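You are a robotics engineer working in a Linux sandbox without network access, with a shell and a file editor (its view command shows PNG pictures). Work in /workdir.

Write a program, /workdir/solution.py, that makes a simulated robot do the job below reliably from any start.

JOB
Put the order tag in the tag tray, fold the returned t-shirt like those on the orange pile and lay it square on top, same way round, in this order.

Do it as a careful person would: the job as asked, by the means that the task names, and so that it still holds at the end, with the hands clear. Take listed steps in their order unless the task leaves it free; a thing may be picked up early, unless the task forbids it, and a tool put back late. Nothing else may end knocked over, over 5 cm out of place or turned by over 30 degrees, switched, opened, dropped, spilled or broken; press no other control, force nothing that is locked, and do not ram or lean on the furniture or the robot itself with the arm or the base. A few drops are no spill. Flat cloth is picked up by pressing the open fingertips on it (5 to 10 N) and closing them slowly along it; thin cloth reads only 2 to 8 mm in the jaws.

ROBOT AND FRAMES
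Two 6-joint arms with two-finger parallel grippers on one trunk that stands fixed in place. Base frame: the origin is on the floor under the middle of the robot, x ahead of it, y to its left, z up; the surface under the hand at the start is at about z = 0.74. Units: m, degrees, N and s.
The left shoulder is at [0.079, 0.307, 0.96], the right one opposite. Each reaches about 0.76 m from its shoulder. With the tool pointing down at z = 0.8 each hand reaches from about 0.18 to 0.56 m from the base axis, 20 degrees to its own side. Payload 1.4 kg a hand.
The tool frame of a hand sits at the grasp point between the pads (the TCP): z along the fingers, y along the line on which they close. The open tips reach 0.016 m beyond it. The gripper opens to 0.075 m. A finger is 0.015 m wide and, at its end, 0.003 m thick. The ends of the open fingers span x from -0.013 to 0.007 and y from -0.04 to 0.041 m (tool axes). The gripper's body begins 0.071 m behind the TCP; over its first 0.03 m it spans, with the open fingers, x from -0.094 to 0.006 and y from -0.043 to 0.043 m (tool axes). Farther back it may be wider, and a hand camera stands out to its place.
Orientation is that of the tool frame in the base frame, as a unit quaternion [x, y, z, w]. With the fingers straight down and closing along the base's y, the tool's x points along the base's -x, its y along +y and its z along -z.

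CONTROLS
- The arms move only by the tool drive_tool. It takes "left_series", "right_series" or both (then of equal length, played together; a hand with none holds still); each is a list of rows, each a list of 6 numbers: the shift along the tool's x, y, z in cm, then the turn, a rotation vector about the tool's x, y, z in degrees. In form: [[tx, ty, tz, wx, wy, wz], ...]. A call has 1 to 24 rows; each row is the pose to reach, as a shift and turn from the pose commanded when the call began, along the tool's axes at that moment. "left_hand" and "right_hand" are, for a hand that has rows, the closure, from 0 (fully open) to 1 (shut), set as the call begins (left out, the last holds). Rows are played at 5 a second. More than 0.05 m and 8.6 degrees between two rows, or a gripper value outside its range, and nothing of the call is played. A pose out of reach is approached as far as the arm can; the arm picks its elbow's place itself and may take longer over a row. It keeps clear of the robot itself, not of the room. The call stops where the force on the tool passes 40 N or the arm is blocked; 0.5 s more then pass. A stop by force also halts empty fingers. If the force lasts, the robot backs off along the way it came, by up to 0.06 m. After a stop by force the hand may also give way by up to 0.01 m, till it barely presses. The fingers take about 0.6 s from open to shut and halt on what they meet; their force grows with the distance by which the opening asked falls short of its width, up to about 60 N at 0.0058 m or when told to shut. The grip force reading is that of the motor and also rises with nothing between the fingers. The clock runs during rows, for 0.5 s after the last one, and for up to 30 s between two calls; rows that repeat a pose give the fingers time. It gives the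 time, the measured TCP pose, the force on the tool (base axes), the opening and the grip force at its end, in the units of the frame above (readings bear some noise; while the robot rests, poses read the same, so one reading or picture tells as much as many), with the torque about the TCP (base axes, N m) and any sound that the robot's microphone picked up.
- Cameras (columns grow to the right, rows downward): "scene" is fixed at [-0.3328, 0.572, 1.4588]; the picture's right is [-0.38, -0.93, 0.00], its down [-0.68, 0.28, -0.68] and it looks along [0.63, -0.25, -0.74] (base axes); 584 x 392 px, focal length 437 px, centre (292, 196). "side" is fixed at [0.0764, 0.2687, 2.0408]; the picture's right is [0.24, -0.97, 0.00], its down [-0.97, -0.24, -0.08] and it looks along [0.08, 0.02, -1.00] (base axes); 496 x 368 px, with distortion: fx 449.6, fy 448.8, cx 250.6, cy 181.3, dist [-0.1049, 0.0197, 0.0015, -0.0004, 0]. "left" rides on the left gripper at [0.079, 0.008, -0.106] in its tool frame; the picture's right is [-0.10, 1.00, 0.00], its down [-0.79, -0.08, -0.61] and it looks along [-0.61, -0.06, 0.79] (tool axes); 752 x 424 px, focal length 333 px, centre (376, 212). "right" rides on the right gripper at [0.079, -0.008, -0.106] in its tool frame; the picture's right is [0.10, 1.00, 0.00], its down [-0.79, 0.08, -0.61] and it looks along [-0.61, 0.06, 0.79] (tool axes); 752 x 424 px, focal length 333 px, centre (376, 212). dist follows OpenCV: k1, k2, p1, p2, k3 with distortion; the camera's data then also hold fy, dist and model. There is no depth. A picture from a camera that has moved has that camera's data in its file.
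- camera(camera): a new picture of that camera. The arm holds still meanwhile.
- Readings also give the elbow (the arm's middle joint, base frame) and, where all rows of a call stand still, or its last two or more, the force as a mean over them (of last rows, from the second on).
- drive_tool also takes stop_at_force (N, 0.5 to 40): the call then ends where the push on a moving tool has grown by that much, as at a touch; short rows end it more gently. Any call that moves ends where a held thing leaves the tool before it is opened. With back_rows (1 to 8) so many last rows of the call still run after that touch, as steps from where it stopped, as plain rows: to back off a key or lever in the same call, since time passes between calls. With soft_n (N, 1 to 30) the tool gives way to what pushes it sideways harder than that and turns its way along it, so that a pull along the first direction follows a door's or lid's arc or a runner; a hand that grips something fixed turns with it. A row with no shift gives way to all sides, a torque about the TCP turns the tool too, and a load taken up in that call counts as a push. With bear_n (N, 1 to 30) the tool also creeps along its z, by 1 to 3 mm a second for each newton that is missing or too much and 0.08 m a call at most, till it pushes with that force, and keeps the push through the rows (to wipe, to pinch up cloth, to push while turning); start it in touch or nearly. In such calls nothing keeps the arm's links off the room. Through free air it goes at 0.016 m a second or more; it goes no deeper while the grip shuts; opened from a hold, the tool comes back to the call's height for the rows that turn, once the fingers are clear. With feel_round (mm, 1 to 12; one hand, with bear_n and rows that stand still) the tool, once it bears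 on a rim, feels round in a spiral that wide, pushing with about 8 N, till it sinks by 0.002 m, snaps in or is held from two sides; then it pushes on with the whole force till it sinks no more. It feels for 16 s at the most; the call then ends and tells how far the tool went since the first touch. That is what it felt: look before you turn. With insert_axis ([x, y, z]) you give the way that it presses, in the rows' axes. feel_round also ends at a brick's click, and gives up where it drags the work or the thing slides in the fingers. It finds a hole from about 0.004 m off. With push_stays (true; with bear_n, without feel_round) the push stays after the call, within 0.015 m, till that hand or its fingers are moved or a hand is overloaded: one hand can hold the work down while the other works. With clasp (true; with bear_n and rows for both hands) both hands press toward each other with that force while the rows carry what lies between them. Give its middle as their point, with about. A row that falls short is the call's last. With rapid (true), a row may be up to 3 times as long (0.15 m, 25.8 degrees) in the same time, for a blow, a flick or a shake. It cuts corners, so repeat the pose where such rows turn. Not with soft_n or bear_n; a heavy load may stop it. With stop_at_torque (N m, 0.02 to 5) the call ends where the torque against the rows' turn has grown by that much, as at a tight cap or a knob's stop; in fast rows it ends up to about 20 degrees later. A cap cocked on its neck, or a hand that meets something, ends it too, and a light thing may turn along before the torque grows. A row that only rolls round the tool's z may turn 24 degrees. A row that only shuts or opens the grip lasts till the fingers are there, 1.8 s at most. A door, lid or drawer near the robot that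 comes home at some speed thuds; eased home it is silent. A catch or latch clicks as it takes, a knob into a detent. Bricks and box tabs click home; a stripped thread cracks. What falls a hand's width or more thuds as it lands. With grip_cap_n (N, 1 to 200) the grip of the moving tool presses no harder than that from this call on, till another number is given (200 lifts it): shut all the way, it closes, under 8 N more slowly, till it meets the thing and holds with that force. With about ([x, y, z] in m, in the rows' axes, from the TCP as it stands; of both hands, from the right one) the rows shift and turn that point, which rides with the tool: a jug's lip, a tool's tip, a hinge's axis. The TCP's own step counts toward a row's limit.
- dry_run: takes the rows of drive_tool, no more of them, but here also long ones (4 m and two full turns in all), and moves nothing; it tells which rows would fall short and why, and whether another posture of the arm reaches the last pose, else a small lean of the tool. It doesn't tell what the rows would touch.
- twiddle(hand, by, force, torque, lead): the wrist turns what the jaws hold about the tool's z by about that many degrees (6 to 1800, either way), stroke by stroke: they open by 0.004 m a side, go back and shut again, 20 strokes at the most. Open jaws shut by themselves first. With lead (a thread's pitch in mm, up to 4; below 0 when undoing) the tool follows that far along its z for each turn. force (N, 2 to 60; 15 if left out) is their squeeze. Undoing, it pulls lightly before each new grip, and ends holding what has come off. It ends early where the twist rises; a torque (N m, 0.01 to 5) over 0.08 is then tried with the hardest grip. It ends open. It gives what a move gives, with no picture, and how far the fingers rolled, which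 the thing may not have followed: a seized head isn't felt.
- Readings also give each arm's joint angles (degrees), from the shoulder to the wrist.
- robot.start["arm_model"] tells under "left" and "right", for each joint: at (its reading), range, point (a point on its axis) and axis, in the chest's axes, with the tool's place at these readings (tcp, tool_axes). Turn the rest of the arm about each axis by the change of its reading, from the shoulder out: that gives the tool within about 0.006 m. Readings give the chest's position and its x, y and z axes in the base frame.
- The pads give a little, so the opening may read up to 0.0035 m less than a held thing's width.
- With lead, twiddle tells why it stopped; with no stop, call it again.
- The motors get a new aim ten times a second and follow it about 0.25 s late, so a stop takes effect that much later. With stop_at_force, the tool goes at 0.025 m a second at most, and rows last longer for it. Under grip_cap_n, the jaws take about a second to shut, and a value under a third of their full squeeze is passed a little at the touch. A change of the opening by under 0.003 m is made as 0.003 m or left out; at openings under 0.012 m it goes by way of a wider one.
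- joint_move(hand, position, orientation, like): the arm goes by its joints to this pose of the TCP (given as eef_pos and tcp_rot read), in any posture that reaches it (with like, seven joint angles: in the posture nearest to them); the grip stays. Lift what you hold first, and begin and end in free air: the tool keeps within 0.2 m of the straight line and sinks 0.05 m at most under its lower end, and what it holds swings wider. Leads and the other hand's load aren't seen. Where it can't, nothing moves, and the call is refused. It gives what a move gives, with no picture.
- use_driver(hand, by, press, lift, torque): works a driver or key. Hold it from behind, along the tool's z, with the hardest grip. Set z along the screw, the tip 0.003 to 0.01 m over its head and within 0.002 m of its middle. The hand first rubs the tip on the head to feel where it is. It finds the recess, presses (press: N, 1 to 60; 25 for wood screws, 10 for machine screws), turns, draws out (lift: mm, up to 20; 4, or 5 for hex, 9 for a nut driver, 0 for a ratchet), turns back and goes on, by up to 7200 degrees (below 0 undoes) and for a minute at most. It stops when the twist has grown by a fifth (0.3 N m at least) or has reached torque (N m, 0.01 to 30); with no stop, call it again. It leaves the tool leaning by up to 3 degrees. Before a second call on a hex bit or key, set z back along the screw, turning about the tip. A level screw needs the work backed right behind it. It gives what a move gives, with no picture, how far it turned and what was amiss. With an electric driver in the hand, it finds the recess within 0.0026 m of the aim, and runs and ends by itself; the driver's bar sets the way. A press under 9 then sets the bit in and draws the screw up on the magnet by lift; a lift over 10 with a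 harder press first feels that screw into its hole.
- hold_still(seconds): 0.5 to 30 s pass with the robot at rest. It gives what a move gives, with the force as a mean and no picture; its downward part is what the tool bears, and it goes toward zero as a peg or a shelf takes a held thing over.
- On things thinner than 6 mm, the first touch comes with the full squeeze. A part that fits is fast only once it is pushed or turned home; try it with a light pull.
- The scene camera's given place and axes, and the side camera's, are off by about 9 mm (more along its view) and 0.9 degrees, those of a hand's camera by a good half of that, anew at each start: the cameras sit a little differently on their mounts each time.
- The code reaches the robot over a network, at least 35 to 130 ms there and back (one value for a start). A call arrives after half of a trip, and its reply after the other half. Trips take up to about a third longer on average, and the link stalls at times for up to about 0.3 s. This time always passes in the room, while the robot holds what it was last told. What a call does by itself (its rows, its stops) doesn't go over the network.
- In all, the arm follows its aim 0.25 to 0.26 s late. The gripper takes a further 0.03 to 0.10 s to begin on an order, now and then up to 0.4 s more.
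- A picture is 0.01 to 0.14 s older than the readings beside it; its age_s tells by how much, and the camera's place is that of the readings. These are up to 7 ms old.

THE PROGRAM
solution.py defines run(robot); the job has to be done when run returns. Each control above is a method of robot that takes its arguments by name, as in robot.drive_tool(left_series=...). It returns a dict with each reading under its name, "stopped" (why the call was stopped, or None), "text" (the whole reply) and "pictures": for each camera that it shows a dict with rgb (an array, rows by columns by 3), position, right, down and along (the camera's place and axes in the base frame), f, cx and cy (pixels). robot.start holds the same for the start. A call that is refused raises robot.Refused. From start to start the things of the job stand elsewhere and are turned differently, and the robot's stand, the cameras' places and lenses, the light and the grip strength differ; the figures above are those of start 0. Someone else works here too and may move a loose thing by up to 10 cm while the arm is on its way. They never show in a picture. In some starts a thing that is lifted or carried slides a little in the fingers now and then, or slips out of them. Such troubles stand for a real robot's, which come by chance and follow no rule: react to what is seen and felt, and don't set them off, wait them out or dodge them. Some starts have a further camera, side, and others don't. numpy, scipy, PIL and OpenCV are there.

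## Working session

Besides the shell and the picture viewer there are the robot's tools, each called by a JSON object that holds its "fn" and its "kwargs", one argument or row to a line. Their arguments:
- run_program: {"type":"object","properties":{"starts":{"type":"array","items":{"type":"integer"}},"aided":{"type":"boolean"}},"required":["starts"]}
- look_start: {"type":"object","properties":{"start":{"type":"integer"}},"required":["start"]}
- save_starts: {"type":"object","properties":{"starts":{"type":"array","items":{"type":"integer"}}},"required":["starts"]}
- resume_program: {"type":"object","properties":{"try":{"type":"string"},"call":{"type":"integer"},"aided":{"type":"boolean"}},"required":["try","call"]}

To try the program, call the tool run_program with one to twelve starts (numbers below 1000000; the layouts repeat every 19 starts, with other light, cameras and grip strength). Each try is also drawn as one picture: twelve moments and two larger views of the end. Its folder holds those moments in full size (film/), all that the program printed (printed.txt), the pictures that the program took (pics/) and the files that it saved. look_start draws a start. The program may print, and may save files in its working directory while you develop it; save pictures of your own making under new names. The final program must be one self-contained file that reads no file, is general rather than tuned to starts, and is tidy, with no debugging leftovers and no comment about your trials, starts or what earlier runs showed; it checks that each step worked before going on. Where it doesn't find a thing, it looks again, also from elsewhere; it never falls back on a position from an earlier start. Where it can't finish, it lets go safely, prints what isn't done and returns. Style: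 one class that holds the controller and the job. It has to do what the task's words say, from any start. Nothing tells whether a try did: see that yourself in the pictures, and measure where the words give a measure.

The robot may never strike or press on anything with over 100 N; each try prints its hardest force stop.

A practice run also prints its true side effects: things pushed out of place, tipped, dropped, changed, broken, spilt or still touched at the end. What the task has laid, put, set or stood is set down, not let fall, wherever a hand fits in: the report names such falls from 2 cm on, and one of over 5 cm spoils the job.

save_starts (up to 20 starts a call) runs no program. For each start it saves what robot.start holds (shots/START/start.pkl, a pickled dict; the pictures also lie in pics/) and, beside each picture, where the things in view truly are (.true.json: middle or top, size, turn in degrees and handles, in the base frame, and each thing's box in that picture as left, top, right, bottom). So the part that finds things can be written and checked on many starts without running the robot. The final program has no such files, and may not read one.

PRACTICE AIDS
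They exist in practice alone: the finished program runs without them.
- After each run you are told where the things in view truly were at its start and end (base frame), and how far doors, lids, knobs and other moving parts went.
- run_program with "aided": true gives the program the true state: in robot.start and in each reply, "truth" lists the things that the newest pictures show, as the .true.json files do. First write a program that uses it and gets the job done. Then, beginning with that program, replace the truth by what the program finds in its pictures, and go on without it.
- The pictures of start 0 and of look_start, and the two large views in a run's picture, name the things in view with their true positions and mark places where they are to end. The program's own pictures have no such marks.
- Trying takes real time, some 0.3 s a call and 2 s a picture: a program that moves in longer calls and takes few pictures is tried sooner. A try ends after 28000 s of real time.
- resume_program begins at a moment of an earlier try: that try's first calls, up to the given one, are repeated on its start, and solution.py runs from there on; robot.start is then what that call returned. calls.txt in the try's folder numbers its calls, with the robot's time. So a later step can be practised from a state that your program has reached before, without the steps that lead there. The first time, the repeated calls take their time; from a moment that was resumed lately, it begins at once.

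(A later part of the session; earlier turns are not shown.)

```bash
cd /workdir && cat src/e_fold.py src/g_job.py src/i_run.py src/c_tag.py
```

```text
    # ------------------------------------------------------------------- folding

    def plan_fold(self, spots, goals, onward, rest, arch, splay=0.0):
        """Waypoints that turn the cloth over, in an arch from spots to goals, and end with a stroke onward; or None."""
        shares, lifts = np.array([0, 0.04, 0.2, 0.4, 0.6, 0.8, 1]), arch * np.array([0, 0.22, 0.66, 1, 1, 0.6, 0])
        for angle in (45, 20, 0):
            tips = {}
            for hand, spot in spots.items():
                run, low = goals[hand] - spot, rest + angle / 6000
                tips[hand] = [self.point(spot + share * run, lift * np.linalg.norm(run) + share * low)
                              for share, lift in zip(shares, lifts)]
                tips[hand].append(self.point(goals[hand] + 0.03 * self.direction(onward + SIDES[hand] * splay), low))
            turns = [self.turn(2, onward) @ self.turn(1, share * angle) @ self.turn(2, -onward) for share in (*shares, 1)]
            ways = self.plan_hold(tips, turns, onward + 90)
            if ways:
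                return ways
        return None

    def fold_over(self, ways, shirt, opening, tries):
        """Pinch the cloth, turn it over if all its layers are held, and stroke its end flat on letting go."""
        grips = self.pinch({hand: way[0] for hand, way in ways.items()}, shirt, opening, tries)
        held = grips and min(map(self.grip_width, ways)) > 0.0012
        if held:
            for hand, (shift, inset) in grips.items():
                onward = self.direction(self.bearing(ways[hand][-2][0] - ways[hand][0][0]))
                insets = np.linspace(inset, inset - 2 * onward * (onward @ inset), len(ways[hand]))
                ways[hand] = [(position + np.r_[np.clip(shift, -0.008, 0.008) + inset, 0], axes)
                              for (position, axes), inset in zip(ways[hand], insets)]
            held = self.move({hand: way[1:-1] for hand, way in ways.items()}, 0.15)
        self.let_go(ways, held and {hand: way[-1:] for hand, way in ways.items()}, 0.02)

    def mirrored(self, shirt, place, side, along, inset):
        """The spot to pinch by a side's edge, at a distance from the hem, and where it goes to fold the side in."""
        local = self.to_local(place, shirt['outline'])
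        near = local[np.abs(local[:, 0] - along) < 0.006]
        edge, inward = self.edge_near(shirt, self.to_base(place, near[(side * near[:, 1]).argmax()]))
        along, across = self.to_local(place, edge) * [1, side]
        inset += np.clip(0.012 - self.room(edge, ()), 0, 0.014)
        # A long flap pulls its crease inward, a short one springs back.
        crease = FOLD_AT + np.interp(across, (0.12, 0.155, 0.19), (-0.012, 0.001, 0.011))
        return edge + inset * inward, self.to_base(place, (along, side * (2 * crease - across + inset + 0.003)))

    def flaps(self, shirt, place, side, inset):
        """The hem's end and the sleeve, as far as they stick out on a side: for each, the moves that would fold it in."""
        along, across = (self.to_local(place, shirt['points']) * [1, side]).T
        hem, found = np.percentile(along, 0.5), []
        if across[along < hem + 0.06].max() > FOLD_AT + 0.028:
            found.append([self.mirrored(shirt, place, side, hem + up, inset) for up in (0.025, 0.045, 0.07)])
        along, across = along[along > hem + 0.06], across[along > hem + 0.06]
        if across.max() > FOLD_AT + 0.028:
            widest = along[across > across.max() - 0.03].mean()
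            found.append([self.mirrored(shirt, place, side, max(widest - down, hem + 0.03), inset) for down in (0, 0.02, 0.04)])
        return found

    def fold_flaps(self, shirt, flaps, onward, together):
        """Fold in a side's flaps, both at once if that is asked for and the hands reach them; False if they reach none."""
        choices = [dict(zip(hands, (flaps[0][hem], flaps[1][sleeve])))
                   for hem, sleeve in ((0, 0), (1, 0), (0, 1), (1, 1), (2, 0), (1, 2)) for hands in (HANDS, HANDS[::-1])
                   if together and len(flaps) == 2]
        choices = [choice for choice in choices if all(self.radius(hand, move[0]) < 0.66 for hand, move in choice.items())]
        choices += [{hand: move} for flap in flaps for move in flap
                    for hand in sorted(HANDS, key=lambda hand: self.radius(hand, move[0]))]
        for choice in choices:
            ways = self.plan_fold(*({hand: move[part] for hand, move in choice.items()} for part in (0, 1)),
                                  onward, 0.014, 0.42)
            if ways:
                self.fold_over(ways, shirt, 0.03, 2)
                return True
        return False

    def fold_sides(self, shirt, place):
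        """Fold in both sides till only a strip is left; its chart."""
        for side in (1, -1):
            for attempt in itertools.count():
                flaps = self.flaps(shirt, place, side, 0.013 + 0.002 * min(attempt, 3))
                if not flaps:
                    break
                if attempt == 5 or not self.fold_flaps(shirt, flaps, place[2] - 90 * side, attempt == 0):
                    raise RuntimeError('a side of the t-shirt is not folded in')
                shirt = self.watch(shirt['middle'])
            place = self.fit(shirt, ONE_SIDE_IN, place)
        return shirt

    def corner_spots(self, shirt, place, inset, margin):
        """For each hand, a spot near its corner at the folded t-shirt's near end, to which a place's x axis points."""
        local, spots = self.to_local(place, shirt['points']), {}
        for hand, side in zip(HANDS, (-1, 1)):
            tail = local[local[:, 0] > np.percentile(local[:, 0], 99) - 0.06]
            across = side * (np.percentile(side * tail[:, 1], 97) - margin)
            along = local[np.abs(local[:, 1] - across) < 0.005, 0].max() - inset
            spots[hand] = self.to_base(place, (along, across))
        return spots

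    def fold_half(self, shirt, place, attempt):
        """Bring the shoulders over to the hem, taut between both hands; with each attempt they pinch farther in."""
        for ease in (0, 0.006, 0.012, 0.024, 0.036):
            spots = self.corner_spots(shirt, place, 0.021 + 0.002 * attempt + ease, 0.019 + 0.004 * attempt)
            span = 2 * HALF_FOLD_AT + min(ease, 0.012)
            goals = {hand: self.to_base(place, self.to_local(place, spot) * [-1, 1.13] + [span, 0]) for hand, spot in spots.items()}
            ways = self.plan_fold(spots, goals, place[2] + 180, 0.028, 0.22, 15)
            if ways:
                self.fold_over(ways, shirt, 0.03 + 0.003 * attempt, 3)
                return
        raise RuntimeError('the shoulders of the t-shirt are out of reach')

    def fit_box(self, shirt, place, size):
        """The rectangle (x, y, turn, length, width) that agrees best with the folded t-shirt's outline."""
        outline = self.thinned(shirt['outline'], 250)
        terms = [(np.arange(5), lambda box: 1000 * self.outside(box, outline), 0.05)]
        return self.adjust([*shirt['middle'], place[2], *size[:2]], np.array([0.02, 0.02, 8, 0.03, 0.03]), terms,
                           np.geomspace(40, 6, 10))

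    def is_neat(self, shirt, packet):
        """Whether the folded t-shirt is a rectangle of the pile's size, with its print on top where the pile has it."""
        sun, (along, across) = self.sun_on(shirt), self.to_local(packet, shirt['outline']).T
        if sun is None:
            return False
        sun = self.to_local(packet, sun)
        # The collar's two points stand out of any rectangle.
        excess = self.outside(packet, shirt['outline']) - 0.009 * ((along > 0) & (np.abs(across) < 0.08))
        return max(np.abs(packet[3:5] - PACKET[:2]).max() - 0.02, np.percentile(excess, 99) - 0.012,
                   abs(sun[1]) - 0.022, abs(sun[0] - PILE_SUN[0]) - 0.03) < self.leniency

    def fold(self, shirt, place):
        """Fold the spread t-shirt; its chart, and its rectangle with the collar towards x."""
        shirt = self.fold_sides(shirt, place)
        for attempt in range(4):
            place = self.fit(shirt, STRIP, place)
            misfit = np.percentile(np.abs(self.beyond(STRIP, self.to_local(place, shirt['outline']))), 80)
            if misfit > 0.02 + self.leniency or shirt['area'] < 0.055:
                break
            self.fold_half(shirt, place, attempt)
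            shirt = self.watch(self.to_base(place, (0.08, 0)), 0.012)
            packet = self.fit_box(shirt, (0, 0, self.wrap(place[2] + 180)), PACKET)
            if self.is_neat(shirt, packet):
                return shirt, packet
        raise RuntimeError('the t-shirt is not folded neatly')

    # --------------------------------------------------------------- making room

    def plan_tray_slide(self, goal):
        """A hand and its poses astride one wall of the tray, where that is and at a goal; or None."""
        options = []
        for hand, side, along, tilt in itertools.product(HANDS, range(0, 360, 90), (90, -90), range(-24, 33, 8)):
            wall = self.direction(side) * (np.array(SIZES['tray'][:2]) / 2 - 0.002)
            poses = [(self.point(self.to_base(place, wall), 0.034), self.attitude(place[2] + side + along, tilt))
                     for place in (self.places['tray'], goal)]
            if all(self.reaches(hand, position + rise * UP, axes) for position, axes in poses for rise in (0, 0.04)):
                options.append((abs(tilt) + 2000 * max(0, 0.035 - self.clearance(poses[0][0], ['tag']))
                                + 0.1 * abs(self.joints_for(hand, *poses[0])[5]), hand, poses))
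        return min(options, key=lambda option: option[0])[1:] if options else None

    def slide_tray(self, goal):
        """Take the tray by a wall and slide it to a place; whether it is now there."""
        for _ in range(6):
            self.relocate(self.look_for('tray'), 'tag')
            tray = self.places['tray']
            turn = self.wrap(goal[2] - tray[2], 90)
            if np.linalg.norm(goal[:2] - tray[:2]) < 0.018 and abs(turn) < 10:
                return True
            plan = self.plan_tray_slide(np.r_[goal[:2], tray[2] + turn])
            if plan is None:
                break
            hand, (first, last) = plan
            self.travel(hand, (first[0] + 0.04 * UP, first[1]), 0.1, 0.04)
            if self.locate([self.shoot(hand)], 'tray') and np.linalg.norm(self.places['tray'][:2] - tray[:2]) > 0.015:
                continue
            self.holding[hand] = True
            if self.move({hand: [self.correct(hand, first)]}, 0.08):
                self.set_jaws([hand], 0.0, grip_cap_n=25)
                self.move({hand: [self.correct(hand, last)]}, 0.08)
                self.places['tray'] = tray + np.r_[(self.actual(hand)[0] - first[0])[:2], turn]
            self.let_go([hand], opening=0.03)
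        return False

    def parking_place(self, thing, end):
        """The place within a hand's reach where a thing is most out of the way of a lay with this end."""
        place, home, size = self.places[thing], self.homes.get(thing, self.places[thing]), self.sizes[thing][0] / 2
        spots = np.vstack([place[:2], self.grid((-0.1, -0.9), (0.8, 0.9), 0.02).reshape(-1, 2)])
        lay = (*self.to_base(end, (-0.17, 0)), end[2], 0.53, 0.5)
        radius = np.minimum.reduce([self.radius(hand, spots) for hand in (HANDS if thing == 'pile' else [self.nearer_hand(place)])])
        fits = np.minimum.reduce([self.room(spots, ()) - size - 0.012, 0.55 - radius, radius - 0.25,
                                  self.clearance(spots, {'tray', 'pile'} - {thing}) - size - 0.1,
                                  self.outside(MOUNTING_PLATE, spots) - size - 0.05]) > 0
        score = np.minimum(self.outside(lay, spots) - size, 0.1) - 0.15 * np.linalg.norm(spots - home[:2], axis=1)
        score[1:] -= 0.02 + ~fits[1:]
        return np.r_[spots[score.argmax()], place[2]]

    def make_room(self):
        """Move the tray, and the pile if need be, away from where both hands work best."""
        self.look_for('tray')
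        self.track_pile()
        (beside, end), (without, free_end) = self.plan_final_lay(['pile']), self.plan_final_lay([])
        crowded = without > beside + 0.02
        goal = self.parking_place('tray', free_end if crowded else end)
        if (goal != self.places['tray']).any():
            self.homes.setdefault('tray', self.places['tray'])
            self.slide_tray(goal)
        if crowded:
            self.homes.setdefault('pile', self.places['pile'])
            heap = self.watch(self.hanging_place())
            self.slide_pile(self.parking_place('pile', free_end),
                            [(*heap['middle'], 0.0, *3 * heap['points'].std(axis=0))], 0.04)

    # ------------------------------------------------------------------- the job

    def pile_up(self, shirt, packet):
        """Slide the pile before the folded t-shirt and draw that up on it."""
        self.track_pile()
        self.homes.setdefault('pile', self.places['pile'])
        for _ in range(3):
            before = self.place_in(packet, (-packet[3] / 2 - PILE_FOOT[0] / 2 - 0.035, 0, 0))
            if not self.slide_pile(before, [packet]):
                raise RuntimeError('the pile does not come within reach of both hands')
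            self.track_pile(HANDS)
            if self.carry_to_pile(shirt, packet):
                if self.inspect_pile():
                    return
                break
            shirt = self.watch(packet[:2], 0.012)
            packet = self.fit_box(shirt, packet, PACKET)
            if not self.is_neat(shirt, packet):
                break
        raise RuntimeError('the t-shirt does not lie square on the pile')

    def fold_and_pile(self):
        """Spread, fold and pile the t-shirt, from wherever it lies."""
        self.leniency = next(self.leniencies)
        if self.sizes['pile'] == LOADED_PILE:
            self.take_off_pile()
        self.make_room()
        self.pile_up(*self.fold(*self.spread(self.watch(self.hanging_place()))))

    def put_pile_back(self):
        if 'pile' in self.homes:
            self.track_pile()
            if not self.slide_pile(self.homes['pile']):
                raise RuntimeError('the pile is not back in its place')

    def put_tray_back(self):
        if 'tray' in self.homes and not self.slide_tray(self.homes['tray']):
            raise RuntimeError('the tray is not back in its place')
        if 'tray' in self.homes and self.outside(self.box_of('tray'), self.places['tag']) > 0:
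            self.put_tag_in_tray()

    def persist(self, step, tries):
        """Do a step; where it fails, let go, draw back and begin it anew. Whether it was done."""
        trouble = None
        for attempt in range(tries + 1):
            try:
                if trouble:
                    self.command = {hand: self.read_pose(hand) for hand in HANDS}
                    self.set_down()
                    self.rest()
                if attempt < tries:
                    step()
                    return True
            except (RuntimeError, self.robot.Refused) as error:
                trouble = error
        print(f'Not done: {step.__name__.replace("_", " ")} ({trouble}).')
        return False

    def work(self):
        """Do the job's steps in their order, put back what was moved aside, and draw the hands clear."""
        steps = [self.survey, self.put_tag_in_tray, self.fold_and_pile]
        while steps and self.persist(steps[0], MOST_TRIES):
            steps.pop(0)
        for step in steps[1:]:
            print(f'Not begun: {step.__name__.replace("_", " ")}.')
        for step in (self.put_pile_back, self.put_tray_back, self.rest):
            self.persist(step, 2)


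def run(robot):
    ShirtFolder(robot).work()

    def nearer_hand(self, place):
        return min(HANDS, key=lambda hand: self.radius(hand, place[:2]))

    def relocate(self, views, thing):
        """Find a thing again, the tag also if it has tipped on its edge; whether it was found."""
        fits = []
        for size, likelihood in [(SIZES['tag'], 1.0), (TAG_ON_EDGE, 0.8)] if thing == 'tag' else [(self.sizes[thing], 1.0)]:
            self.sizes[thing] = size
            fits.append((likelihood * self.locate(views, thing), size, dict(self.places)))
        support, self.sizes[thing], self.places = max(fits, key=lambda fit: fit[0])
        return support > 0

    def look_for(self, thing):
        """Find a thing afresh, where it was last seen or else all round; the pictures that show it."""
        if thing in self.places:
            place = self.places[thing]
            hand = self.nearer_hand(place)
            views = [self.peek(hand, self.lookout(hand, place, swing, 0.14, 0.26, -2 * swing)) for swing in (-10, 10)]
            if self.relocate(views, thing):
                return views
        views = []
        for hand, side in zip(HANDS, (1, -1)):
            views += [self.peek(hand, self.raised(hand, side * azimuth, radius, 0.3))
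                      for azimuth, radius in ((-50, 0.2), (-20, 0.33), (10, 0.2), (40, 0.33), (80, 0.2))]
            self.rest([hand])
        views += [self.shoot(camera) for camera in self.fixed_cameras]
        if not self.relocate(views, thing):
            raise RuntimeError(f'the {thing} is not to be seen')
        return views

    # ------------------------------------------------------------------- the tag

    def grip_width(self, hand):
        return self.reading[hand + '_grip_width']

    def correct(self, hand, pose):
        """A pose shifted to make up for how far the hand now trails its command."""
        miss = self.aimed(hand)[0] - self.actual(hand)[0]
        return pose[0] + np.clip(miss, -0.008, 0.008), pose[1]

    def tag_grasp(self, hands, biases):
        """The hand and pose that take the tag most squarely, across its width if possible; each heading has a bias."""
        tag, options = self.places['tag'], []
        for hand, quarter in itertools.product(hands, range(4)):
            heading = tag[2] + 90 * quarter
            pose = self.level_stance(hand, self.point(tag, 0.02), [heading])
            if pose is None:
                continue
            fingers = tag[:2] + np.outer([-0.042, 0.042], self.direction(heading + 90))
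            cramped = max(0, 0.012 - min(self.outside(box, fingers).min() for box in self.obstacles()))
            cost = (self.angle_between(pose[1], self.attitude(heading)) + 40 * (quarter % 2) + 5000 * cramped
                    + 0.1 * abs(self.wrap(heading - self.azimuth(hand, tag))) + biases[int(heading % 360 // 90)]
                    + 500 * max(0, self.radius(hand, self.places['tray'][:2]) - 0.55))
            options.append((cost, hand, pose))
        if not options:
            raise RuntimeError('the tag is out of reach')
        return min(options, key=lambda option: option[0])[1:]

    def pick_tag(self, attempt):
        """The hand that now holds the tag, or None. With each attempt, the heading and the aim vary more."""
        biases, stray = min(attempt, 3) * self.chance.uniform(0, 20, 4), min(attempt, 3) * self.chance.uniform(-0.003, 0.003, 2)
        hand = self.tag_grasp(HANDS, biases)[0]
        for _ in range(4):
            before = self.places['tag']
            position, axes = self.tag_grasp([hand], biases)[1]
            self.travel(hand, self.lean(hand, position + 0.06 * UP, axes), 0.1, FULL_OPENING, 0.235)
            if not self.relocate([self.shoot(hand)], 'tag'):
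                return None
            after = self.places['tag']
            if np.linalg.norm(after[:2] - before[:2]) < 0.012 and abs(self.wrap(after[2] - before[2], 180)) < 8:
                break
        position = self.point(self.places['tag'][:2] + stray, 0.02)
        self.move({hand: [(position + 0.035 * UP, axes)]}, 0.1)
        arrived = self.move({hand: [self.correct(hand, (position, axes))]}, 0.08, stop_at_force=10)
        if arrived or self.actual(hand)[0][2] < position[2] + 0.005:
            self.set_jaws([hand], 0.0, grip_cap_n=25)
        self.holding[hand] = 0.75 * self.sizes['tag'][1] < self.grip_width(hand) < 0.068
        if self.holding[hand]:
            return hand
        self.set_jaws([hand], FULL_OPENING)
        self.raise_hands([hand], 0.07)
        return None

    def tray_stance(self, hand, grasp):
        """A pose that sets the tag down in the tray, leaning as nearly as possible as in the grasp."""
        tray, options = self.places['tray'], []
        inward = -self.direction(self.azimuth(hand, tray))
        for shift, turn in itertools.product((0.0, 0.018), range(-90, 91, 15)):
            axes = self.turn(2, self.azimuth(hand, tray) + turn - self.bearing(grasp[:, 1]) + 90) @ grasp
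            pose = self.lean(hand, self.point(tray[:2] + shift * inward, 0.026), axes)
            if pose is not None:
                lean = self.angle_between(axes, pose[1])
                options.append((lean + 100 * shift + 0.02 * abs(turn),
                                (pose[0] + 0.02 * np.sin(np.radians(lean)) * UP, pose[1])))
        if not options:
            raise RuntimeError('the tray is out of reach')
        return min(options, key=lambda option: option[0])[1]

    def carry_tag(self, hand):
        grasp, width = self.aimed(hand)[1], self.grip_width(hand)
        for _ in range(4):
            before = self.places['tray']
            position, axes = self.tray_stance(hand, grasp)
            above = self.lean(hand, self.point(position, 0.075), axes)
            if not self.move({hand: self.way_over(hand, above, 0.075)}, 0.15) or self.grip_width(hand) < width / 2:
                break
            if not self.locate([self.shoot(camera) for camera in (hand, *self.fixed_cameras)], 'tray'):
                self.places['tray'] = before
            if np.linalg.norm(self.places['tray'][:2] - before[:2]) < 0.015:
                self.move({hand: [self.correct(hand, (position, axes))]}, 0.08)
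                break
        self.holding[hand] = False
        self.set_jaws([hand], min(FULL_OPENING, width + 0.014))
        position, axes = self.aimed(hand)
        self.move({hand: [self.leaned(hand, self.point(position, 0.1), axes)]}, 0.15)

    def put_tag_in_tray(self):
        for attempt in range(7):
            self.look_for('tray')
            self.look_for('tag')
            if self.outside(self.box_of('tray'), self.places['tag']) < -0.02:
                return
            hand = self.pick_tag(attempt)
            if hand:
                self.carry_tag(hand)
                self.places['tag'] = self.places['tray']
        raise RuntimeError('the tag is not in the tray')
```

```bash
cd /workdir && sed -n 228,335p src/d_cloth.py
```

```text
        self.travel(self.other(second), poses[self.other(second)], 0.1, opening)
        return self.move({second: self.way_over(second, poses[second], height)}, 0.4, opening)

    def touch_down(self, aims, force):
        """Come down on what lies under the fingertips and bear on it."""
        self.move({hand: [(position + 0.014 * UP, axes)] for hand, (position, axes) in aims.items()}, 0.12)
        self.move({hand: [self.correct(hand, (position + 0.005 * UP, axes))] for hand, (position, axes) in aims.items()}, 0.1)
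        light = list(aims)
        for _ in range(4):
            self.move({hand: [self.aimed(hand)] * 3 for hand in light}, bear_n=force)
            light = [hand for hand in light if self.reading[hand + '_wrist_force'][2] < 4]
            if not light:
                break

    def close_on_cloth(self, aims, force):
        """Bear on the cloth and shut the fingers."""
        self.holding.update(dict.fromkeys(aims, True))
        self.touch_down(aims, force)
        self.set_jaws(aims, 0.0, bear_n=force, grip_cap_n=60)

    def pinch(self, poses, shirt, opening=0.04, tries=3):
        """Pinch the cloth at a pose for each hand, farther in with each try; or None if one got none.
        It gives each hand's correction of the chart, and how far in from its aim it took hold."""
        if not self.hover({hand: self.lean(hand, position + 0.05 * UP, axes) for hand, (position, axes) in poses.items()}, opening):
            return None
        shifts, grips = {hand: self.realign(hand, shirt, position[:2]) for hand, (position, _) in poses.items()}, {}
        if max(map(np.linalg.norm, shifts.values())) > 0.035:
            return None
        for attempt in range(tries):
            aims = {}
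            for hand, (position, axes) in poses.items():
                inset = 0.007 * attempt * self.direction(self.bearing(shirt['middle'] - position[:2]))
                # On a stretched arm, leaning fingers slide forward as they bear down, so they start a little short.
                short = np.interp(self.radius(hand, position), (0.35, 0.6), (0.0, 0.016)) * axes[:2, 2]
                aims[hand] = self.shifted(hand, (position, axes), shifts[hand] + inset - short)
                grips[hand] = shifts[hand], inset
            self.close_on_cloth(aims, 6 + attempt)
            poses = {hand: pose for hand, pose in poses.items() if self.grip_width(hand) < 0.0009}
            if not poses:
                return grips
            self.move({hand: [(aims[hand][0] + 0.025 * UP, aims[hand][1])] for hand in poses}, 0.12)
            self.set_jaws(poses, opening + 0.007 * (attempt + 1))
        return None

    def has_cloth(self, hand):
        return self.grip_width(hand) > 0.00025

    def let_go(self, hands, stroke=None, opening=0.025):
        """Open the fingers, stroke the pinched end flat if asked to, and draw them up till they shut on nothing."""
        self.set_jaws(hands, opening)
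        if stroke:
            self.move(stroke, 0.1)
        self.holding.update(dict.fromkeys(hands, False))
        low = {hand: self.aimed(hand) for hand in hands}
        for attempt in range(1, 4):
            self.raise_hands(low, 0.07)
            self.set_jaws(low, 0.0)
            low = {hand: pose for hand, pose in low.items() if self.has_cloth(hand)}
            if not low:
                return
            self.move({hand: [pose] for hand, pose in low.items()}, 0.1)
            self.set_jaws(low, 0.05)
            self.move({hand: [self.leaned(hand, position - 0.03 * attempt * axes[:, 2], axes)]
                       for hand, (position, axes) in low.items()}, 0.1)
        self.raise_hands(low, 0.07)

    def set_down(self):
        """Lower whatever the hands hold, hanging cloth on a free part of the table, and let go."""
        full = [hand for hand in HANDS if self.holding[hand] and self.has_cloth(hand)]
        hands = [hand for hand in full if self.aimed(hand)[0][2] > TABLE_Z + 0.16]
        for _ in range(3):
            if hands and self.arms_gap({hand: self.aimed(hand) for hand in HANDS}) < 0.04:
                self.step_apart()
        if len(hands) == 2:
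            width = np.clip(self.hands_apart(), 0.22, 0.3)
            self.lay_out(width, self.plan_lay(width, 0.2, 0.12), 0.2)
        elif hands:
            hand = hands[0]
            self.let_go([self.other(hand)])
            self.rest([self.other(hand)])
            self.trail(hand, [])
        else:
            for hand in full:
                position, axes = self.aimed(hand)
                self.move({hand: [(self.point(position, min(position[2] - TABLE_Z, 0.025)), axes)]}, 0.1, stop_at_force=10)
        if any(self.holding.values()):
            self.let_go([hand for hand in HANDS if self.holding[hand]], opening=0.06)

    def pair(self, middle, facing, width, height):
        """Poses of both hands side by side, on a line across the direction that they face."""
        poses = {}
        for hand, side in zip(HANDS, (0.5, -0.5)):
            spot = np.asarray(middle) + side * width * self.direction(facing + 90)
            roll = np.clip(0.7 * self.wrap(facing - self.azimuth(hand, spot)), -50, 50)
            # Close together, the hands lean so that the wrists keep apart.
            poses[hand] = self.stance(hand, self.point(spot, height), roll, np.interp(width, (0.14, 0.21), (32, 0)))
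        return poses

    def move_pair(self, steps, **options):
        poses = [pose for pose in (self.pair(*step) for step in steps) if all(pose.values())]
        return bool(poses) and self.move({hand: [pose[hand] for pose in poses] for hand in HANDS}, **options)

    # ----------------------------------------------------------------- spreading

    def hands_apart(self):
        return np.linalg.norm(self.actual('left')[0] - self.actual('right')[0])

    def hanging_place(self):
```

```bash
cd /workdir && grep -nE "FLAT|STRIP|JUDGE|INSPECT|PACKET|FAILED|STOP|SHORT|SLID|Budget|end$|PILE|CARRY" runs/049_start114/trace.txt | tail -40; cat src/z_dev.py | head -150
```

```text
13:[184] t=252/378 SLID True [-4.000e-03  2.100e-02 -9.627e+00]
43:[371] t=546/1323 FLAT [6.93000e-01 1.20000e-01 1.59804e+02]
51:[444] t=659/1624 STRIP
56:[475] t=716/1804 PACKET True [  0.641   0.15  -21.487   0.21    0.185] out 0.01 sun [-0.042  0.     4.796]
61:[516] t=758/1887 SLID True [ 0.    -0.009  3.317]
63:[529] t=775/1910 SHORT right cmd [0.507 0.114 0.767] read [0.518 0.133 0.8  ] 6.42 [-5.4, -9.6, 25.0]
64:[530] t=776/1918 STOP stopped in row 3 (right hand): the force on the tool passed its limit at 48 N (the readings are from after the stop); the commanded pose is now the measured one
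65:[530] t=776/1918 SHORT left cmd [0.573 0.28  0.762] read [0.581 0.282 0.769] 1.833 [-1.4, 0.6, 0.8]
66:[530] t=776/1918 SHORT right cmd [0.507 0.114 0.758] read [0.523 0.143 0.806] 10.391 [-0.4, -0.2, 7.7]
70:[552] t=808/2077 INSPECT True [-0.055 -0.006  0.617]
71:[552] t=808/2077 JUDGE corners [[-129, -75], [62, -117], [95, 49], [-94, 99]] neck [77, -33] own [[86, 5], [70, -57], [-46, -39], [-27, 20]] z [13, 9, 15, 5, 11] top 0.044
87:[693] t=1019/2457 SLID True [-3.000e-03 -4.000e-03 -9.007e+00]
88:[697] t=1022/2460 JUDGE corners [[-130, -77], [64, -117], [96, 47], [-95, 102]] neck [82, -25] own [[85, 5], [72, -57], [-45, -33], [-28, 21]] z [12, 9, 15, 5, 8] top 0.037
91:[699] t=1028/2464 end


import pickle, time, traceback
class Budget(Exception): pass
BUDGET=16; CALLS=1150
class Dev(ShirtFolder):
    def __init__(s, robot):
        super().__init__(robot); s.n=0; s.f=open('trace.txt','w'); s.lf=open('log.pkl','wb'); s.truth={}; s.keep(robot.start); s.t0=time.time()
        s.dump('start',None,{k:v for k,v in robot.start.items() if k!='pictures'},list(robot.start['pictures']))
    def keep(s,r):
        for t in r.get('truth') or []:
            if t['name'].startswith('folded') and t['centre'][2]<0.785: continue
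            s.truth[t['name']]=t
    def dump(s,*a): pickle.dump((s.n,)+a,s.lf); s.lf.flush()
    def say(s,*a): print(f"[{s.n}] t={s.reading['time_s']:.0f}/{time.time()-s.t0:.0f}",*[np.round(x,3) if isinstance(x,(np.ndarray,float)) else x for x in a],file=s.f,flush=True)
    def call(s,control,**k):
        if s.n>CALLS: raise Budget()
        r=super().call(control,**k); s.n+=1; s.keep(r); s.lastreply=r
        d={a:b for a,b in r.items() if a not in('pictures','text')}
        if control=='camera':
            p=dict(r['pictures'][k['camera']]); p['rgb']=cv2.imencode('.jpg',p['rgb'][:,:,::-1],[1,96,cv2.IMWRITE_JPEG_SAMPLING_FACTOR,cv2.IMWRITE_JPEG_SAMPLING_FACTOR_444])[1]; d['pictures']={k['camera']:p}
        s.dump(control,k,d,dict(s.command))
        if r.get('stopped'): s.say('STOP',r['stopped'])
        return r
    def keep_track(s,hand,*a):
        c=s.command[hand]; ok=super().keep_track(hand,*a)
        if not ok: s.say('SHORT',hand,'cmd',c[0],'read',s.read_pose(hand)[0],s.angle_between(c[1],s.read_pose(hand)[1]),s.reading[hand+'_wrist_force'])
        return ok
    def data(s,tag,d): s.dump('data',tag,d,None)
    def watch(s,*a,**k):
        sh=super().watch(*a,**k); s.record(sh); return sh
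    def record(s,sh,**k):
        t=s.truth.get('returned t-shirt',{}); s.data('shirt',dict(outline=sh['outline'],print=sh['print'],truth=t,views=[v['n'] for v in sh['views']],**k)); s.say('shirt area',sh['area'],'open',t.get('lies_open'))
    def shoot(s,c):
        v=super().shoot(c); v['n']=s.n; return v
    def realign(s,h,*a):
        r=super().realign(h,*a); s.ra[h]=r; return r
    ra={}
    def pinch(s,poses,*a,**k):
        ok=super().pinch(poses,*a,**k); s.data('pinch',{h:p[0]+0.015*p[1][:,2] for h,p in poses.items()})
        for h,p in poses.items(): s.say('pinch',h,p[0][:2],'shift',np.round(s.ra[h]*1000),'miss',np.round((s.actual(h)[0]-p[0]-np.r_[s.ra[h],0])*1000),'tilt',round(np.degrees(np.arccos(-p[1][2,2]))),'w',s.grip_width(h))
        return ok
    def set_jaws(s,hands,opening,**k):
        r=super().set_jaws(hands,opening,**k)
        if 'bear_n' in k and not all(map(s.has_cloth,hands)): s.say('EMPTY',[h for h in hands if not s.has_cloth(h)])
        return r
    def judge(s):
        if 'returned t-shirt' not in s.truth: return
        t=s.truth['returned t-shirt']; p=s.truth['folded orange t-shirt']; p=(*p['centre'][:2],p['yaw']+90); L=lambda x:np.round(1000*s.to_local(p,x)).astype(int).tolist()
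        s.say('JUDGE corners',L(t['corners']),'neck',L(t['neck']),'own',L(t['own_corners']),'z',[round(1000*(c[2]-.802)) for c in t['own_corners']+[t['neck']]],'top',round(t['top_z']-.802,3))
    def piles(s):
        T=sorted([t for t in s.lastreply.get('truth') or [] if t['name'].startswith('folded')],key=lambda t:-t['centre'][2]); T=[(*t['centre'][:2],t['yaw']+90) for t in T]
        return T and (np.round(T[0],3), [np.round(np.r_[1000*s.to_local(T[0],t[:2]),t[2]-T[0][2]]).tolist() for t in T[1:]])
    def track_pile(s,*a,**k):
        g=s.places['pile']; V=super().track_pile(*a,**k); s.say('pile guess',g,'seen',s.places['pile'],*s.piles()); return V
    def bear_down(s,h,*a):
        r=super().bear_down(h,*a); s.fs.append(round(s.reading[h+'_wrist_force'][2])); return r
    def drag_pile(s,h,way,*a):
        s.fs=[]; super().drag_pile(h,way,*a); s.say('drag',h,way[0][0],way[-1][0],'tilt',[round(np.degrees(np.arccos(-p[1][2,2]))) for p in way],s.fs)
    def lay_out(s,*a):
        s.say('lay',*a); s.nl+=1; return super().lay_out(*a)
    nl=0
    def plan_grasp(s,*a):
        if s.nl>=BUDGET: raise Budget()
        g=super().plan_grasp(*a); s.say('grasp',g and g[0]); return g
    def lift_and_stretch(s,*a):
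        w=super().lift_and_stretch(*a); s.say('width',w); return w
    def fetch(s,*a): s.say('fetch'); s.nl+=1; return super().fetch(*a)
    def set_down(s): s.say('SETDOWN',s.holding); return super().set_down()
    def spread(s,*a):
        r=super().spread(*a); s.state('flat'); s.say('FLAT',r[1]); return r
    def fold_sides(s,*a):
        r=super().fold_sides(*a); s.state('strip'); s.say('STRIP'); return r
    def is_neat(s,sh,pk):
        r=super().is_neat(sh,pk); sun=s.read_print(sh['views'],s.place_in(pk,PILE_SUN),0.02); s.state('packet')
        s.say('PACKET',r,pk,'out',np.percentile(s.outside(pk,sh['outline']),98),'sun',None if sun is None else np.r_[s.to_local(pk,sun),sun[2]-pk[2]]); return r
    def slide_tray(s,g):
        s.say('tray from',s.places['tray'],'to',g); r=super().slide_tray(g); t=s.truth.get('tag tray',{}); s.say('TRAY',r,s.places['tray'],t.get('centre'),t.get('yaw')); s.state('tray'); return r
    def slide_pile(s,g,*a):
        s.say('pile to',g); r=super().slide_pile(g,*a); s.say('SLID',r,s.places['pile']-g); s.state('slid')
        if not a: s.data('snap',[v['n'] for v in s.view_pile(None)]); s.judge()
        return r
    def inspect_pile(s):
        r=super().inspect_pile(); s.say('INSPECT',r,s.sun); s.state('laid'); s.judge(); s.say(*s.piles()); return r
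    def persist(s,step,tries):
        def logged():
            s.say('STEP',step.__name__)
            try: step()
            except Exception as e: s.say('FAILED',traceback.format_exc()[-700:] if not isinstance(e,RuntimeError) else repr(e)); raise
            s.state(step.__name__)
        logged.__name__=step.__name__
        return super().persist(logged,tries)
    def state(s,tag): s.dump('state',tag,{k:v for k,v in s.__dict__.items() if k in('errors','places','table','truth','holding','homes','sun','sizes','fixtures','casts')},None)
def run(robot):
    s=Dev(robot)
    try: main(s)
    except Exception: s.say(traceback.format_exc())
    s.state('end'); s.say('end')
def restore(s,errors,places,table,casts=None):
    s.casts=casts or dict.fromkeys(errors,(0,0))
    s.errors={k:np.array(v) for k,v in errors.items()}; s.places={k:np.array(v) for k,v in places.items()}; s.table=np.array(table)
    s.fixed_cameras=[k for k in errors if k not in HANDS]; s.fixtures=[*ROBOT_PARTS,s.wall()]; s.state('restored')
```

```bash
cd /workdir && for d in runs/049_start* runs/048_start* runs/047_start*; do [ -d $d ] && grep -HE "SHORT|STOP" $d/trace.txt | cut -c1-200; done | head -70; ls runs | tail -30
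```

```text
runs/049_start113/trace.txt:[135] t=173/270 STOP stopped in row 1 (left hand): the held thing left the tool; the commanded pose is now the measured one
runs/049_start113/trace.txt:[135] t=173/270 SHORT left cmd [0.44  0.12  1.269] read [0.437 0.118 1.266] 0.529 [0.5, -0.9, 0.6]
runs/049_start113/trace.txt:[135] t=173/270 SHORT right cmd [ 0.432 -0.124  1.273] read [ 0.432 -0.122  1.269] 0.806 [-0.1, 0.2, -2.4]
runs/049_start113/trace.txt:[519] t=792/2614 SHORT left cmd [0.66  0.045 0.768] read [0.656 0.123 0.772] 19.495 [-0.6, -0.6, -0.8]
runs/049_start113/trace.txt:[519] t=792/2614 SHORT right cmd [0.372 0.022 0.771] read [0.363 0.169 0.784] 13.85 [2.0, 2.6, -0.9]
runs/049_start113/trace.txt:[521] t=794/2621 SHORT left cmd [0.656 0.123 0.841] read [0.657 0.124 0.805] 2.065 [0.8, 0.0, -0.7]
runs/049_start113/trace.txt:[521] t=794/2621 SHORT right cmd [0.363 0.167 0.854] read [0.362 0.169 0.792] 0.475 [1.8, 1.6, -0.7]
runs/049_start114/trace.txt:[529] t=775/1910 SHORT right cmd [0.507 0.114 0.767] read [0.518 0.133 0.8  ] 6.42 [-5.4, -9.6, 25.0]
runs/049_start114/trace.txt:[530] t=776/1918 STOP stopped in row 3 (right hand): the force on the tool passed its limit at 48 N (the readings are from after the stop); the commanded pose is now the me
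runs/049_start114/trace.txt:[530] t=776/1918 SHORT left cmd [0.573 0.28  0.762] read [0.581 0.282 0.769] 1.833 [-1.4, 0.6, 0.8]
runs/049_start114/trace.txt:[530] t=776/1918 SHORT right cmd [0.507 0.114 0.758] read [0.523 0.143 0.806] 10.391 [-0.4, -0.2, 7.7]
runs/049_start117/trace.txt:[63] t=83/106 STOP stopped in row 7 (left hand): the held thing left the tool; the commanded pose is now the measured one
runs/049_start117/trace.txt:[63] t=83/106 SHORT left cmd [0.573 0.189 0.818] read [0.542 0.112 0.816] 8.848 [-4.3, 1.7, -0.1]
runs/049_start121/trace.txt:[53] t=71/107 STOP stopped in row 3 (left hand): the force on the tool changed by as much as was asked; the commanded pose now lies on the row's line, as far along as the t
runs/049_start121/trace.txt:[53] t=71/107 SHORT left cmd [0.054 0.489 0.758] read [0.055 0.486 0.769] 2.345 [-0.3, -0.5, 0.7]
runs/049_start121/trace.txt:[67] t=85/118 STOP stopped in row 3 (left hand): the force on the tool changed by as much as was asked; the commanded pose now lies on the row's line, as far along as the t
runs/049_start121/trace.txt:[67] t=85/118 SHORT left cmd [0.055 0.488 0.758] read [0.055 0.487 0.77 ] 2.025 [-0.3, -0.6, 0.2]
runs/049_start121/trace.txt:[81] t=100/130 STOP stopped in row 3 (left hand): the force on the tool changed by as much as was asked; the commanded pose now lies on the row's line, as far along as the 
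runs/049_start121/trace.txt:[81] t=100/130 SHORT left cmd [0.054 0.489 0.758] read [0.056 0.485 0.77 ] 2.751 [0.0, -1.2, 0.3]
runs/049_start121/trace.txt:[95] t=115/142 STOP stopped in row 3 (left hand): the force on the tool changed by as much as was asked; the commanded pose now lies on the row's line, as far along as the 
runs/049_start121/trace.txt:[95] t=115/142 SHORT left cmd [0.056 0.489 0.758] read [0.056 0.486 0.77 ] 2.211 [-0.3, -0.4, -0.3]
runs/049_start121/trace.txt:[109] t=129/154 STOP stopped in row 3 (left hand): the force on the tool changed by as much as was asked; the commanded pose now lies on the row's line, as far along as the
runs/049_start121/trace.txt:[109] t=129/154 SHORT left cmd [0.055 0.488 0.758] read [0.055 0.486 0.77 ] 2.531 [-0.6, 0.0, -0.1]
runs/049_start121/trace.txt:[123] t=144/165 STOP stopped in row 3 (left hand): the force on the tool changed by as much as was asked; the commanded pose now lies on the row's line, as far along as the
runs/049_start121/trace.txt:[123] t=144/165 SHORT left cmd [0.054 0.489 0.758] read [0.055 0.487 0.77 ] 2.471 [0.1, -0.8, 0.7]
runs/049_start121/trace.txt:[139] t=162/181 STOP stopped in row 3 (left hand): the force on the tool changed by as much as was asked; the commanded pose now lies on the row's line, as far along as the
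runs/049_start121/trace.txt:[139] t=162/181 SHORT left cmd [0.053 0.488 0.757] read [0.055 0.487 0.77 ] 2.195 [0.1, -0.8, 2.0]
runs/049_start121/trace.txt:[153] t=176/194 STOP stopped in row 3 (left hand): the force on the tool changed by as much as was asked; the commanded pose now lies on the row's line, as far along as the
runs/049_start121/trace.txt:[153] t=176/194 SHORT left cmd [0.054 0.489 0.757] read [0.056 0.486 0.77 ] 2.448 [-0.3, -0.4, 0.0]
runs/049_start121/trace.txt:[167] t=191/207 STOP stopped in row 3 (left hand): the force on the tool changed by as much as was asked; the commanded pose now lies on the row's line, as far along as the
runs/049_start121/trace.txt:[167] t=191/207 SHORT left cmd [0.054 0.489 0.758] read [0.056 0.484 0.77 ] 2.651 [-0.3, -1.2, 2.1]
runs/049_start121/trace.txt:[181] t=206/221 STOP stopped in row 3 (left hand): the force on the tool changed by as much as was asked; the commanded pose now lies on the row's line, as far along as the
runs/049_start121/trace.txt:[181] t=206/221 SHORT left cmd [0.055 0.489 0.758] read [0.055 0.486 0.771] 2.204 [-0.5, -1.0, -0.2]
runs/049_start121/trace.txt:[195] t=220/233 STOP stopped in row 3 (left hand): the force on the tool changed by as much as was asked; the commanded pose now lies on the row's line, as far along as the
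runs/049_start121/trace.txt:[195] t=220/233 SHORT left cmd [0.055 0.489 0.758] read [0.055 0.488 0.771] 2.635 [0.5, -0.7, 1.0]
runs/049_start121/trace.txt:[209] t=235/247 STOP stopped in row 3 (left hand): the force on the tool changed by as much as was asked; the commanded pose now lies on the row's line, as far along as the
runs/049_start121/trace.txt:[209] t=235/247 SHORT left cmd [0.053 0.489 0.757] read [0.055 0.485 0.771] 2.464 [-0.3, -0.6, 0.9]
runs/049_start121/trace.txt:[225] t=253/264 STOP stopped in row 3 (left hand): the force on the tool changed by as much as was asked; the commanded pose now lies on the row's line, as far along as the
runs/049_start121/trace.txt:[225] t=253/264 SHORT left cmd [0.054 0.489 0.758] read [0.054 0.486 0.77 ] 2.633 [-1.0, -1.7, 2.2]
runs/049_start121/trace.txt:[239] t=268/277 STOP stopped in row 3 (left hand): the force on the tool changed by as much as was asked; the commanded pose now lies on the row's line, as far along as the
runs/049_start121/trace.txt:[239] t=268/277 SHORT left cmd [0.055 0.489 0.758] read [0.056 0.485 0.77 ] 2.2 [0.2, -1.5, 1.1]
runs/049_start121/trace.txt:[253] t=282/290 STOP stopped in row 3 (left hand): the force on the tool changed by as much as was asked; the commanded pose now lies on the row's line, as far along as the
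runs/049_start121/trace.txt:[253] t=282/290 SHORT left cmd [0.055 0.487 0.758] read [0.055 0.485 0.77 ] 2.452 [0.0, -1.3, 1.1]
runs/049_start121/trace.txt:[267] t=296/302 STOP stopped in row 3 (left hand): the force on the tool changed by as much as was asked; the commanded pose now lies on the row's line, as far along as the
runs/049_start121/trace.txt:[267] t=296/302 SHORT left cmd [0.052 0.488 0.758] read [0.053 0.485 0.769] 2.28 [0.3, -0.5, 0.1]
runs/049_start121/trace.txt:[281] t=311/312 STOP stopped in row 3 (left hand): the force on the tool changed by as much as was asked; the commanded pose now lies on the row's line, as far along as the
runs/049_start121/trace.txt:[281] t=311/312 SHORT left cmd [0.055 0.489 0.757] read [0.054 0.488 0.771] 2.537 [0.4, -0.5, 1.0]
runs/049_start121/trace.txt:[295] t=326/324 STOP stopped in row 3 (left hand): the force on the tool changed by as much as was asked; the commanded pose now lies on the row's line, as far along as the
runs/049_start121/trace.txt:[295] t=326/324 SHORT left cmd [0.054 0.49  0.759] read [0.056 0.486 0.771] 2.367 [0.5, -0.9, 0.0]
runs/049_start121/trace.txt:[311] t=344/340 STOP stopped in row 3 (left hand): the force on the tool changed by as much as was asked; the commanded pose now lies on the row's line, as far along as the
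runs/049_start121/trace.txt:[311] t=344/340 SHORT left cmd [0.053 0.489 0.758] read [0.055 0.486 0.77 ] 2.143 [0.2, -1.1, 0.7]
runs/049_start121/trace.txt:[325] t=359/354 STOP stopped in row 3 (left hand): the force on the tool changed by as much as was asked; the commanded pose now lies on the row's line, as far along as the
runs/049_start121/trace.txt:[325] t=359/354 SHORT left cmd [0.054 0.489 0.757] read [0.054 0.486 0.77 ] 2.306 [0.0, -1.0, -0.2]
runs/049_start121/trace.txt:[339] t=374/368 STOP stopped in row 3 (left hand): the force on the tool changed by as much as was asked; the commanded pose now lies on the row's line, as far along as the
runs/049_start121/trace.txt:[339] t=374/368 SHORT left cmd [0.054 0.488 0.758] read [0.056 0.488 0.77 ] 2.312 [0.1, -0.9, 1.0]
runs/049_start121/trace.txt:[353] t=388/383 STOP stopped in row 3 (left hand): the force on the tool changed by as much as was asked; the commanded pose now lies on the row's line, as far along as the
runs/049_start121/trace.txt:[353] t=388/383 SHORT left cmd [0.055 0.489 0.758] read [0.056 0.487 0.771] 2.376 [-0.8, -0.1, 1.3]
runs/049_start121/trace.txt:[367] t=403/396 STOP stopped in row 3 (left hand): the force on the tool changed by as much as was asked; the commanded pose now lies on the row's line, as far along as the
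runs/049_start121/trace.txt:[367] t=403/396 SHORT left cmd [0.055 0.488 0.758] read [0.055 0.487 0.77 ] 2.305 [0.4, -1.2, 0.7]
runs/049_start121/trace.txt:[381] t=417/409 STOP stopped in row 3 (left hand): the force on the tool changed by as much as was asked; the commanded pose now lies on the row's line, as far along as the
runs/049_start121/trace.txt:[381] t=417/409 SHORT left cmd [0.053 0.489 0.758] read [0.056 0.486 0.77 ] 2.413 [-0.3, -1.1, 0.5]
runs/049_start121/trace.txt:[397] t=435/423 STOP stopped in row 3 (left hand): the force on the tool changed by as much as was asked; the commanded pose now lies on the row's line, as far along as the
runs/049_start121/trace.txt:[397] t=435/423 SHORT left cmd [0.054 0.489 0.758] read [0.054 0.487 0.771] 2.285 [-0.3, -0.3, 1.1]
runs/049_start121/trace.txt:[411] t=450/435 STOP stopped in row 3 (left hand): the force on the tool changed by as much as was asked; the commanded pose now lies on the row's line, as far along as the
runs/049_start121/trace.txt:[411] t=450/435 SHORT left cmd [0.054 0.489 0.758] read [0.054 0.487 0.77 ] 2.07 [0.2, -0.8, 0.9]
runs/049_start121/trace.txt:[425] t=464/446 STOP stopped in row 3 (left hand): the force on the tool changed by as much as was asked; the commanded pose now lies on the row's line, as far along as the
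runs/049_start121/trace.txt:[425] t=464/446 SHORT left cmd [0.054 0.489 0.758] read [0.055 0.488 0.77 ] 2.078 [-0.5, -1.4, 0.8]
runs/049_start121/trace.txt:[439] t=479/460 STOP stopped in row 3 (left hand): the force on the tool changed by as much as was asked; the commanded pose now lies on the row's line, as far along as the
runs/049_start121/trace.txt:[439] t=479/460 SHORT left cmd [0.055 0.488 0.758] read [0.055 0.488 0.771] 2.1 [-0.9, 0.8, -0.6]
runs/049_start121/trace.txt:[453] t=494/471 STOP stopped in row 3 (left hand): the force on the tool changed by as much as was asked; the commanded pose now lies on the row's line, as far along as the
042_start104
042_start105
042_start106
042_start107
042_start108
042_start109
042_start110
042_start111
042_start112
042_start95
042_start96
043_start109
044_start109
045_start109
046_start109
047_start109
048_start109
049_start113
049_start114
049_start115
049_start116
049_start117
049_start118
049_start119
049_start120
049_start121
049_start123
049_start125
049_start127
050_start109
```

```bash
cd /workdir && cat dev/rep.py | head -60; cat > tmp/t110.py <<'E'
import sys,glob,pickle,numpy as np
def load(d):
    out=[]
    with open(d+'/log.pkl','rb') as f:
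        while True:
            try: out.append(pickle.load(f))
            except EOFError: break
    return out
rows=[]
for d in sorted(glob.glob('/workdir/runs/049_start*')+glob.glob('/workdir/runs/042_start*')):
    L=[e for e in load(d) if e[1]=='drive_tool']
    for i in range(2,len(L)):
        if 'bear_n' in L[i][2] and 'bear_n' not in L[i-1][2] and 'bear_n' not in L[i-2][2]:
            for j in (i-2,i-1):
              e=L[j]
              for h in ('left','right'):
                if h+'_series' in e[2]:
                    c=e[4][h][0]; r=np.array(e[3][h+'_eef_pos'])
                    rows.append((i-j,np.linalg.norm(c-r),r[2]-c[2],e[3][h+'_wrist_force'][2],d[-12:],e[0],h))
for k in (2,1):
    R=[r for r in rows if r[0]==k]
    a=np.array([r[1:4] for r in R]); print(k,len(a),np.percentile(a,[50,90,99,100],axis=0).round(4))
    for r in sorted(R,key=lambda r:-r[2])[:8]: print(np.round(r[1:4],4),r[4:])
E
python tmp/t110.py
```

```text
"""offline access to a logged try"""
import sys; sys.path.insert(0,'/workdir/dev')
from fake import *
import glob
np.set_printoptions(precision=3,suppress=True,linewidth=200)
M=module()
def entries(d):
    out=[]
    with open(d+'/log.pkl','rb') as f:
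        while True:
            try: out.append(pickle.load(f))
            except EOFError: return out
class One:
    def __init__(s,start): s.start=start
    def camera(s,camera): return s.next
class Log:
    def __init__(s,d,state=None):
        s.E=entries(d); st=dict(s.E[0][3]); st['pictures']={c:{'rgb':cv2.imread(f'{d}/pics/000_{c}.png')[:,:,::-1]} for c in s.E[0][4] if os.path.exists(f'{d}/pics/000_{c}.png')}; s.rob=One(st); s.b=M.ShirtFolder(s.rob)
        s.states=[(e[0],e[2],e[3]) for e in s.E if e[1]=='state']; s.shots=[e[0] for e in s.E if e[1]=='camera']; s.by={e[0]:e for e in s.E if e[1] not in('state','start','data')}
        s.data=[(e[0],e[2],e[3]) for e in s.E if e[1]=='data']
        s.truth={}
        for e in s.by.values():
            for t in e[3].get('truth') or []:
                if not(t['name'].startswith('folded') and t['centre'][2]<0.785): s.truth.setdefault(t['name'],t)
        if state is not None: s.use(state)
    def use(s,i):
        for k,v in s.states[i][2].items():
            if k!='truth': setattr(s.b,k,v)
        s.b.errors={k:np.r_[v,np.zeros(17)][:17] for k,v in s.b.errors.items()}
    def view(s,n):
        s.b.reading=([s.rob.start]+[x[3] for k,x in s.by.items() if k<n and 'left_eef_pos' in x[3]])[-1]
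        e=s.by[n]; c=e[2]['camera']; r=dict(e[3]); p=dict(r['pictures'][c]); p['rgb']=cv2.imdecode(p['rgb'],1)[:,:,::-1].copy(); r['pictures']={c:p}; s.rob.next=r
        v=s.b.shoot(c); v['n']=n; v['truth']=r.get('truth'); return v
    def views(s,a=0,b=1e9): return [s.view(n) for n in s.shots if a<=n<=b]
PAL=np.array([[60,60,60],[130,130,60],[255,60,0],[0,110,255],[0,255,255],[200,230,255]],'u1')
def tile(T,cols):
    h=max(t.shape[0] for t in T); w=max(t.shape[1] for t in T); T=[np.pad(t,((0,h-t.shape[0]),(0,w-t.shape[1]),(0,0))) for t in T]
    while len(T)%cols: T.append(0*T[0])
    return np.vstack([np.hstack(T[i:i+cols]) for i in range(0,len(T),cols)])
def save(T,cols,scale=1,name='m'):
    im=tile(T,cols); cv2.imwrite(f'/workdir/tmp/{name}.png',cv2.resize(im,None,fx=scale,fy=scale,interpolation=cv2.INTER_AREA))
2 1010 [[2.600e-03 1.600e-03 8.000e-01]
 [4.300e-03 3.400e-03 1.700e+00]
 [6.600e-03 5.100e-03 3.191e+00]
 [4.010e-02 3.350e-02 2.500e+01]]
[ 0.0401  0.0335 25.    ] ('049_start114', 529, 'right')
[0.0134 0.0102 7.2   ] ('049_start118', 499, 'left')
[0.0065 0.0062 1.5   ] ('042_start106', 671, 'right')
[1.64e-02 6.10e-03 6.50e+00] ('042_start112', 776, 'left')
[ 0.0073  0.006  -0.1   ] ('042_start111', 278, 'left')
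[0.006  0.0059 0.4   ] ('049_start125', 751, 'left')
[ 0.0061  0.0057 -0.5   ] ('049_start125', 163, 'right')
[0.0066 0.0057 0.8   ] ('042_start106', 1018, 'right')
1 1010 [[3.3000e-03 2.5000e-03 1.8500e+00]
 [7.4000e-03 6.4000e-03 7.7200e+00]
 [1.2800e-02 1.0900e-02 1.5491e+01]
 [5.8300e-02 4.7800e-02 2.6300e+01]]
[0.0583 0.0478 7.7   ] ('049_start114', 530, 'right')
[ 0.0141  0.0135 13.4   ] ('049_start120', 297, 'left')
[1.54e-02 1.33e-02 1.61e+01] ('049_start115', 562, 'right')
[1.59e-02 1.20e-02 1.89e+01] ('042_start112', 777, 'left')
[1.20e-02 1.17e-02 1.55e+01] ('049_start120', 265, 'left')
[0.0128 0.0116 8.1   ] ('049_start120', 647, 'left')
[1.19e-02 1.15e-02 1.33e+01] ('049_start120', 396, 'left')
[1.28e-02 1.13e-02 1.31e+01] ('049_start120', 329, 'left')
```

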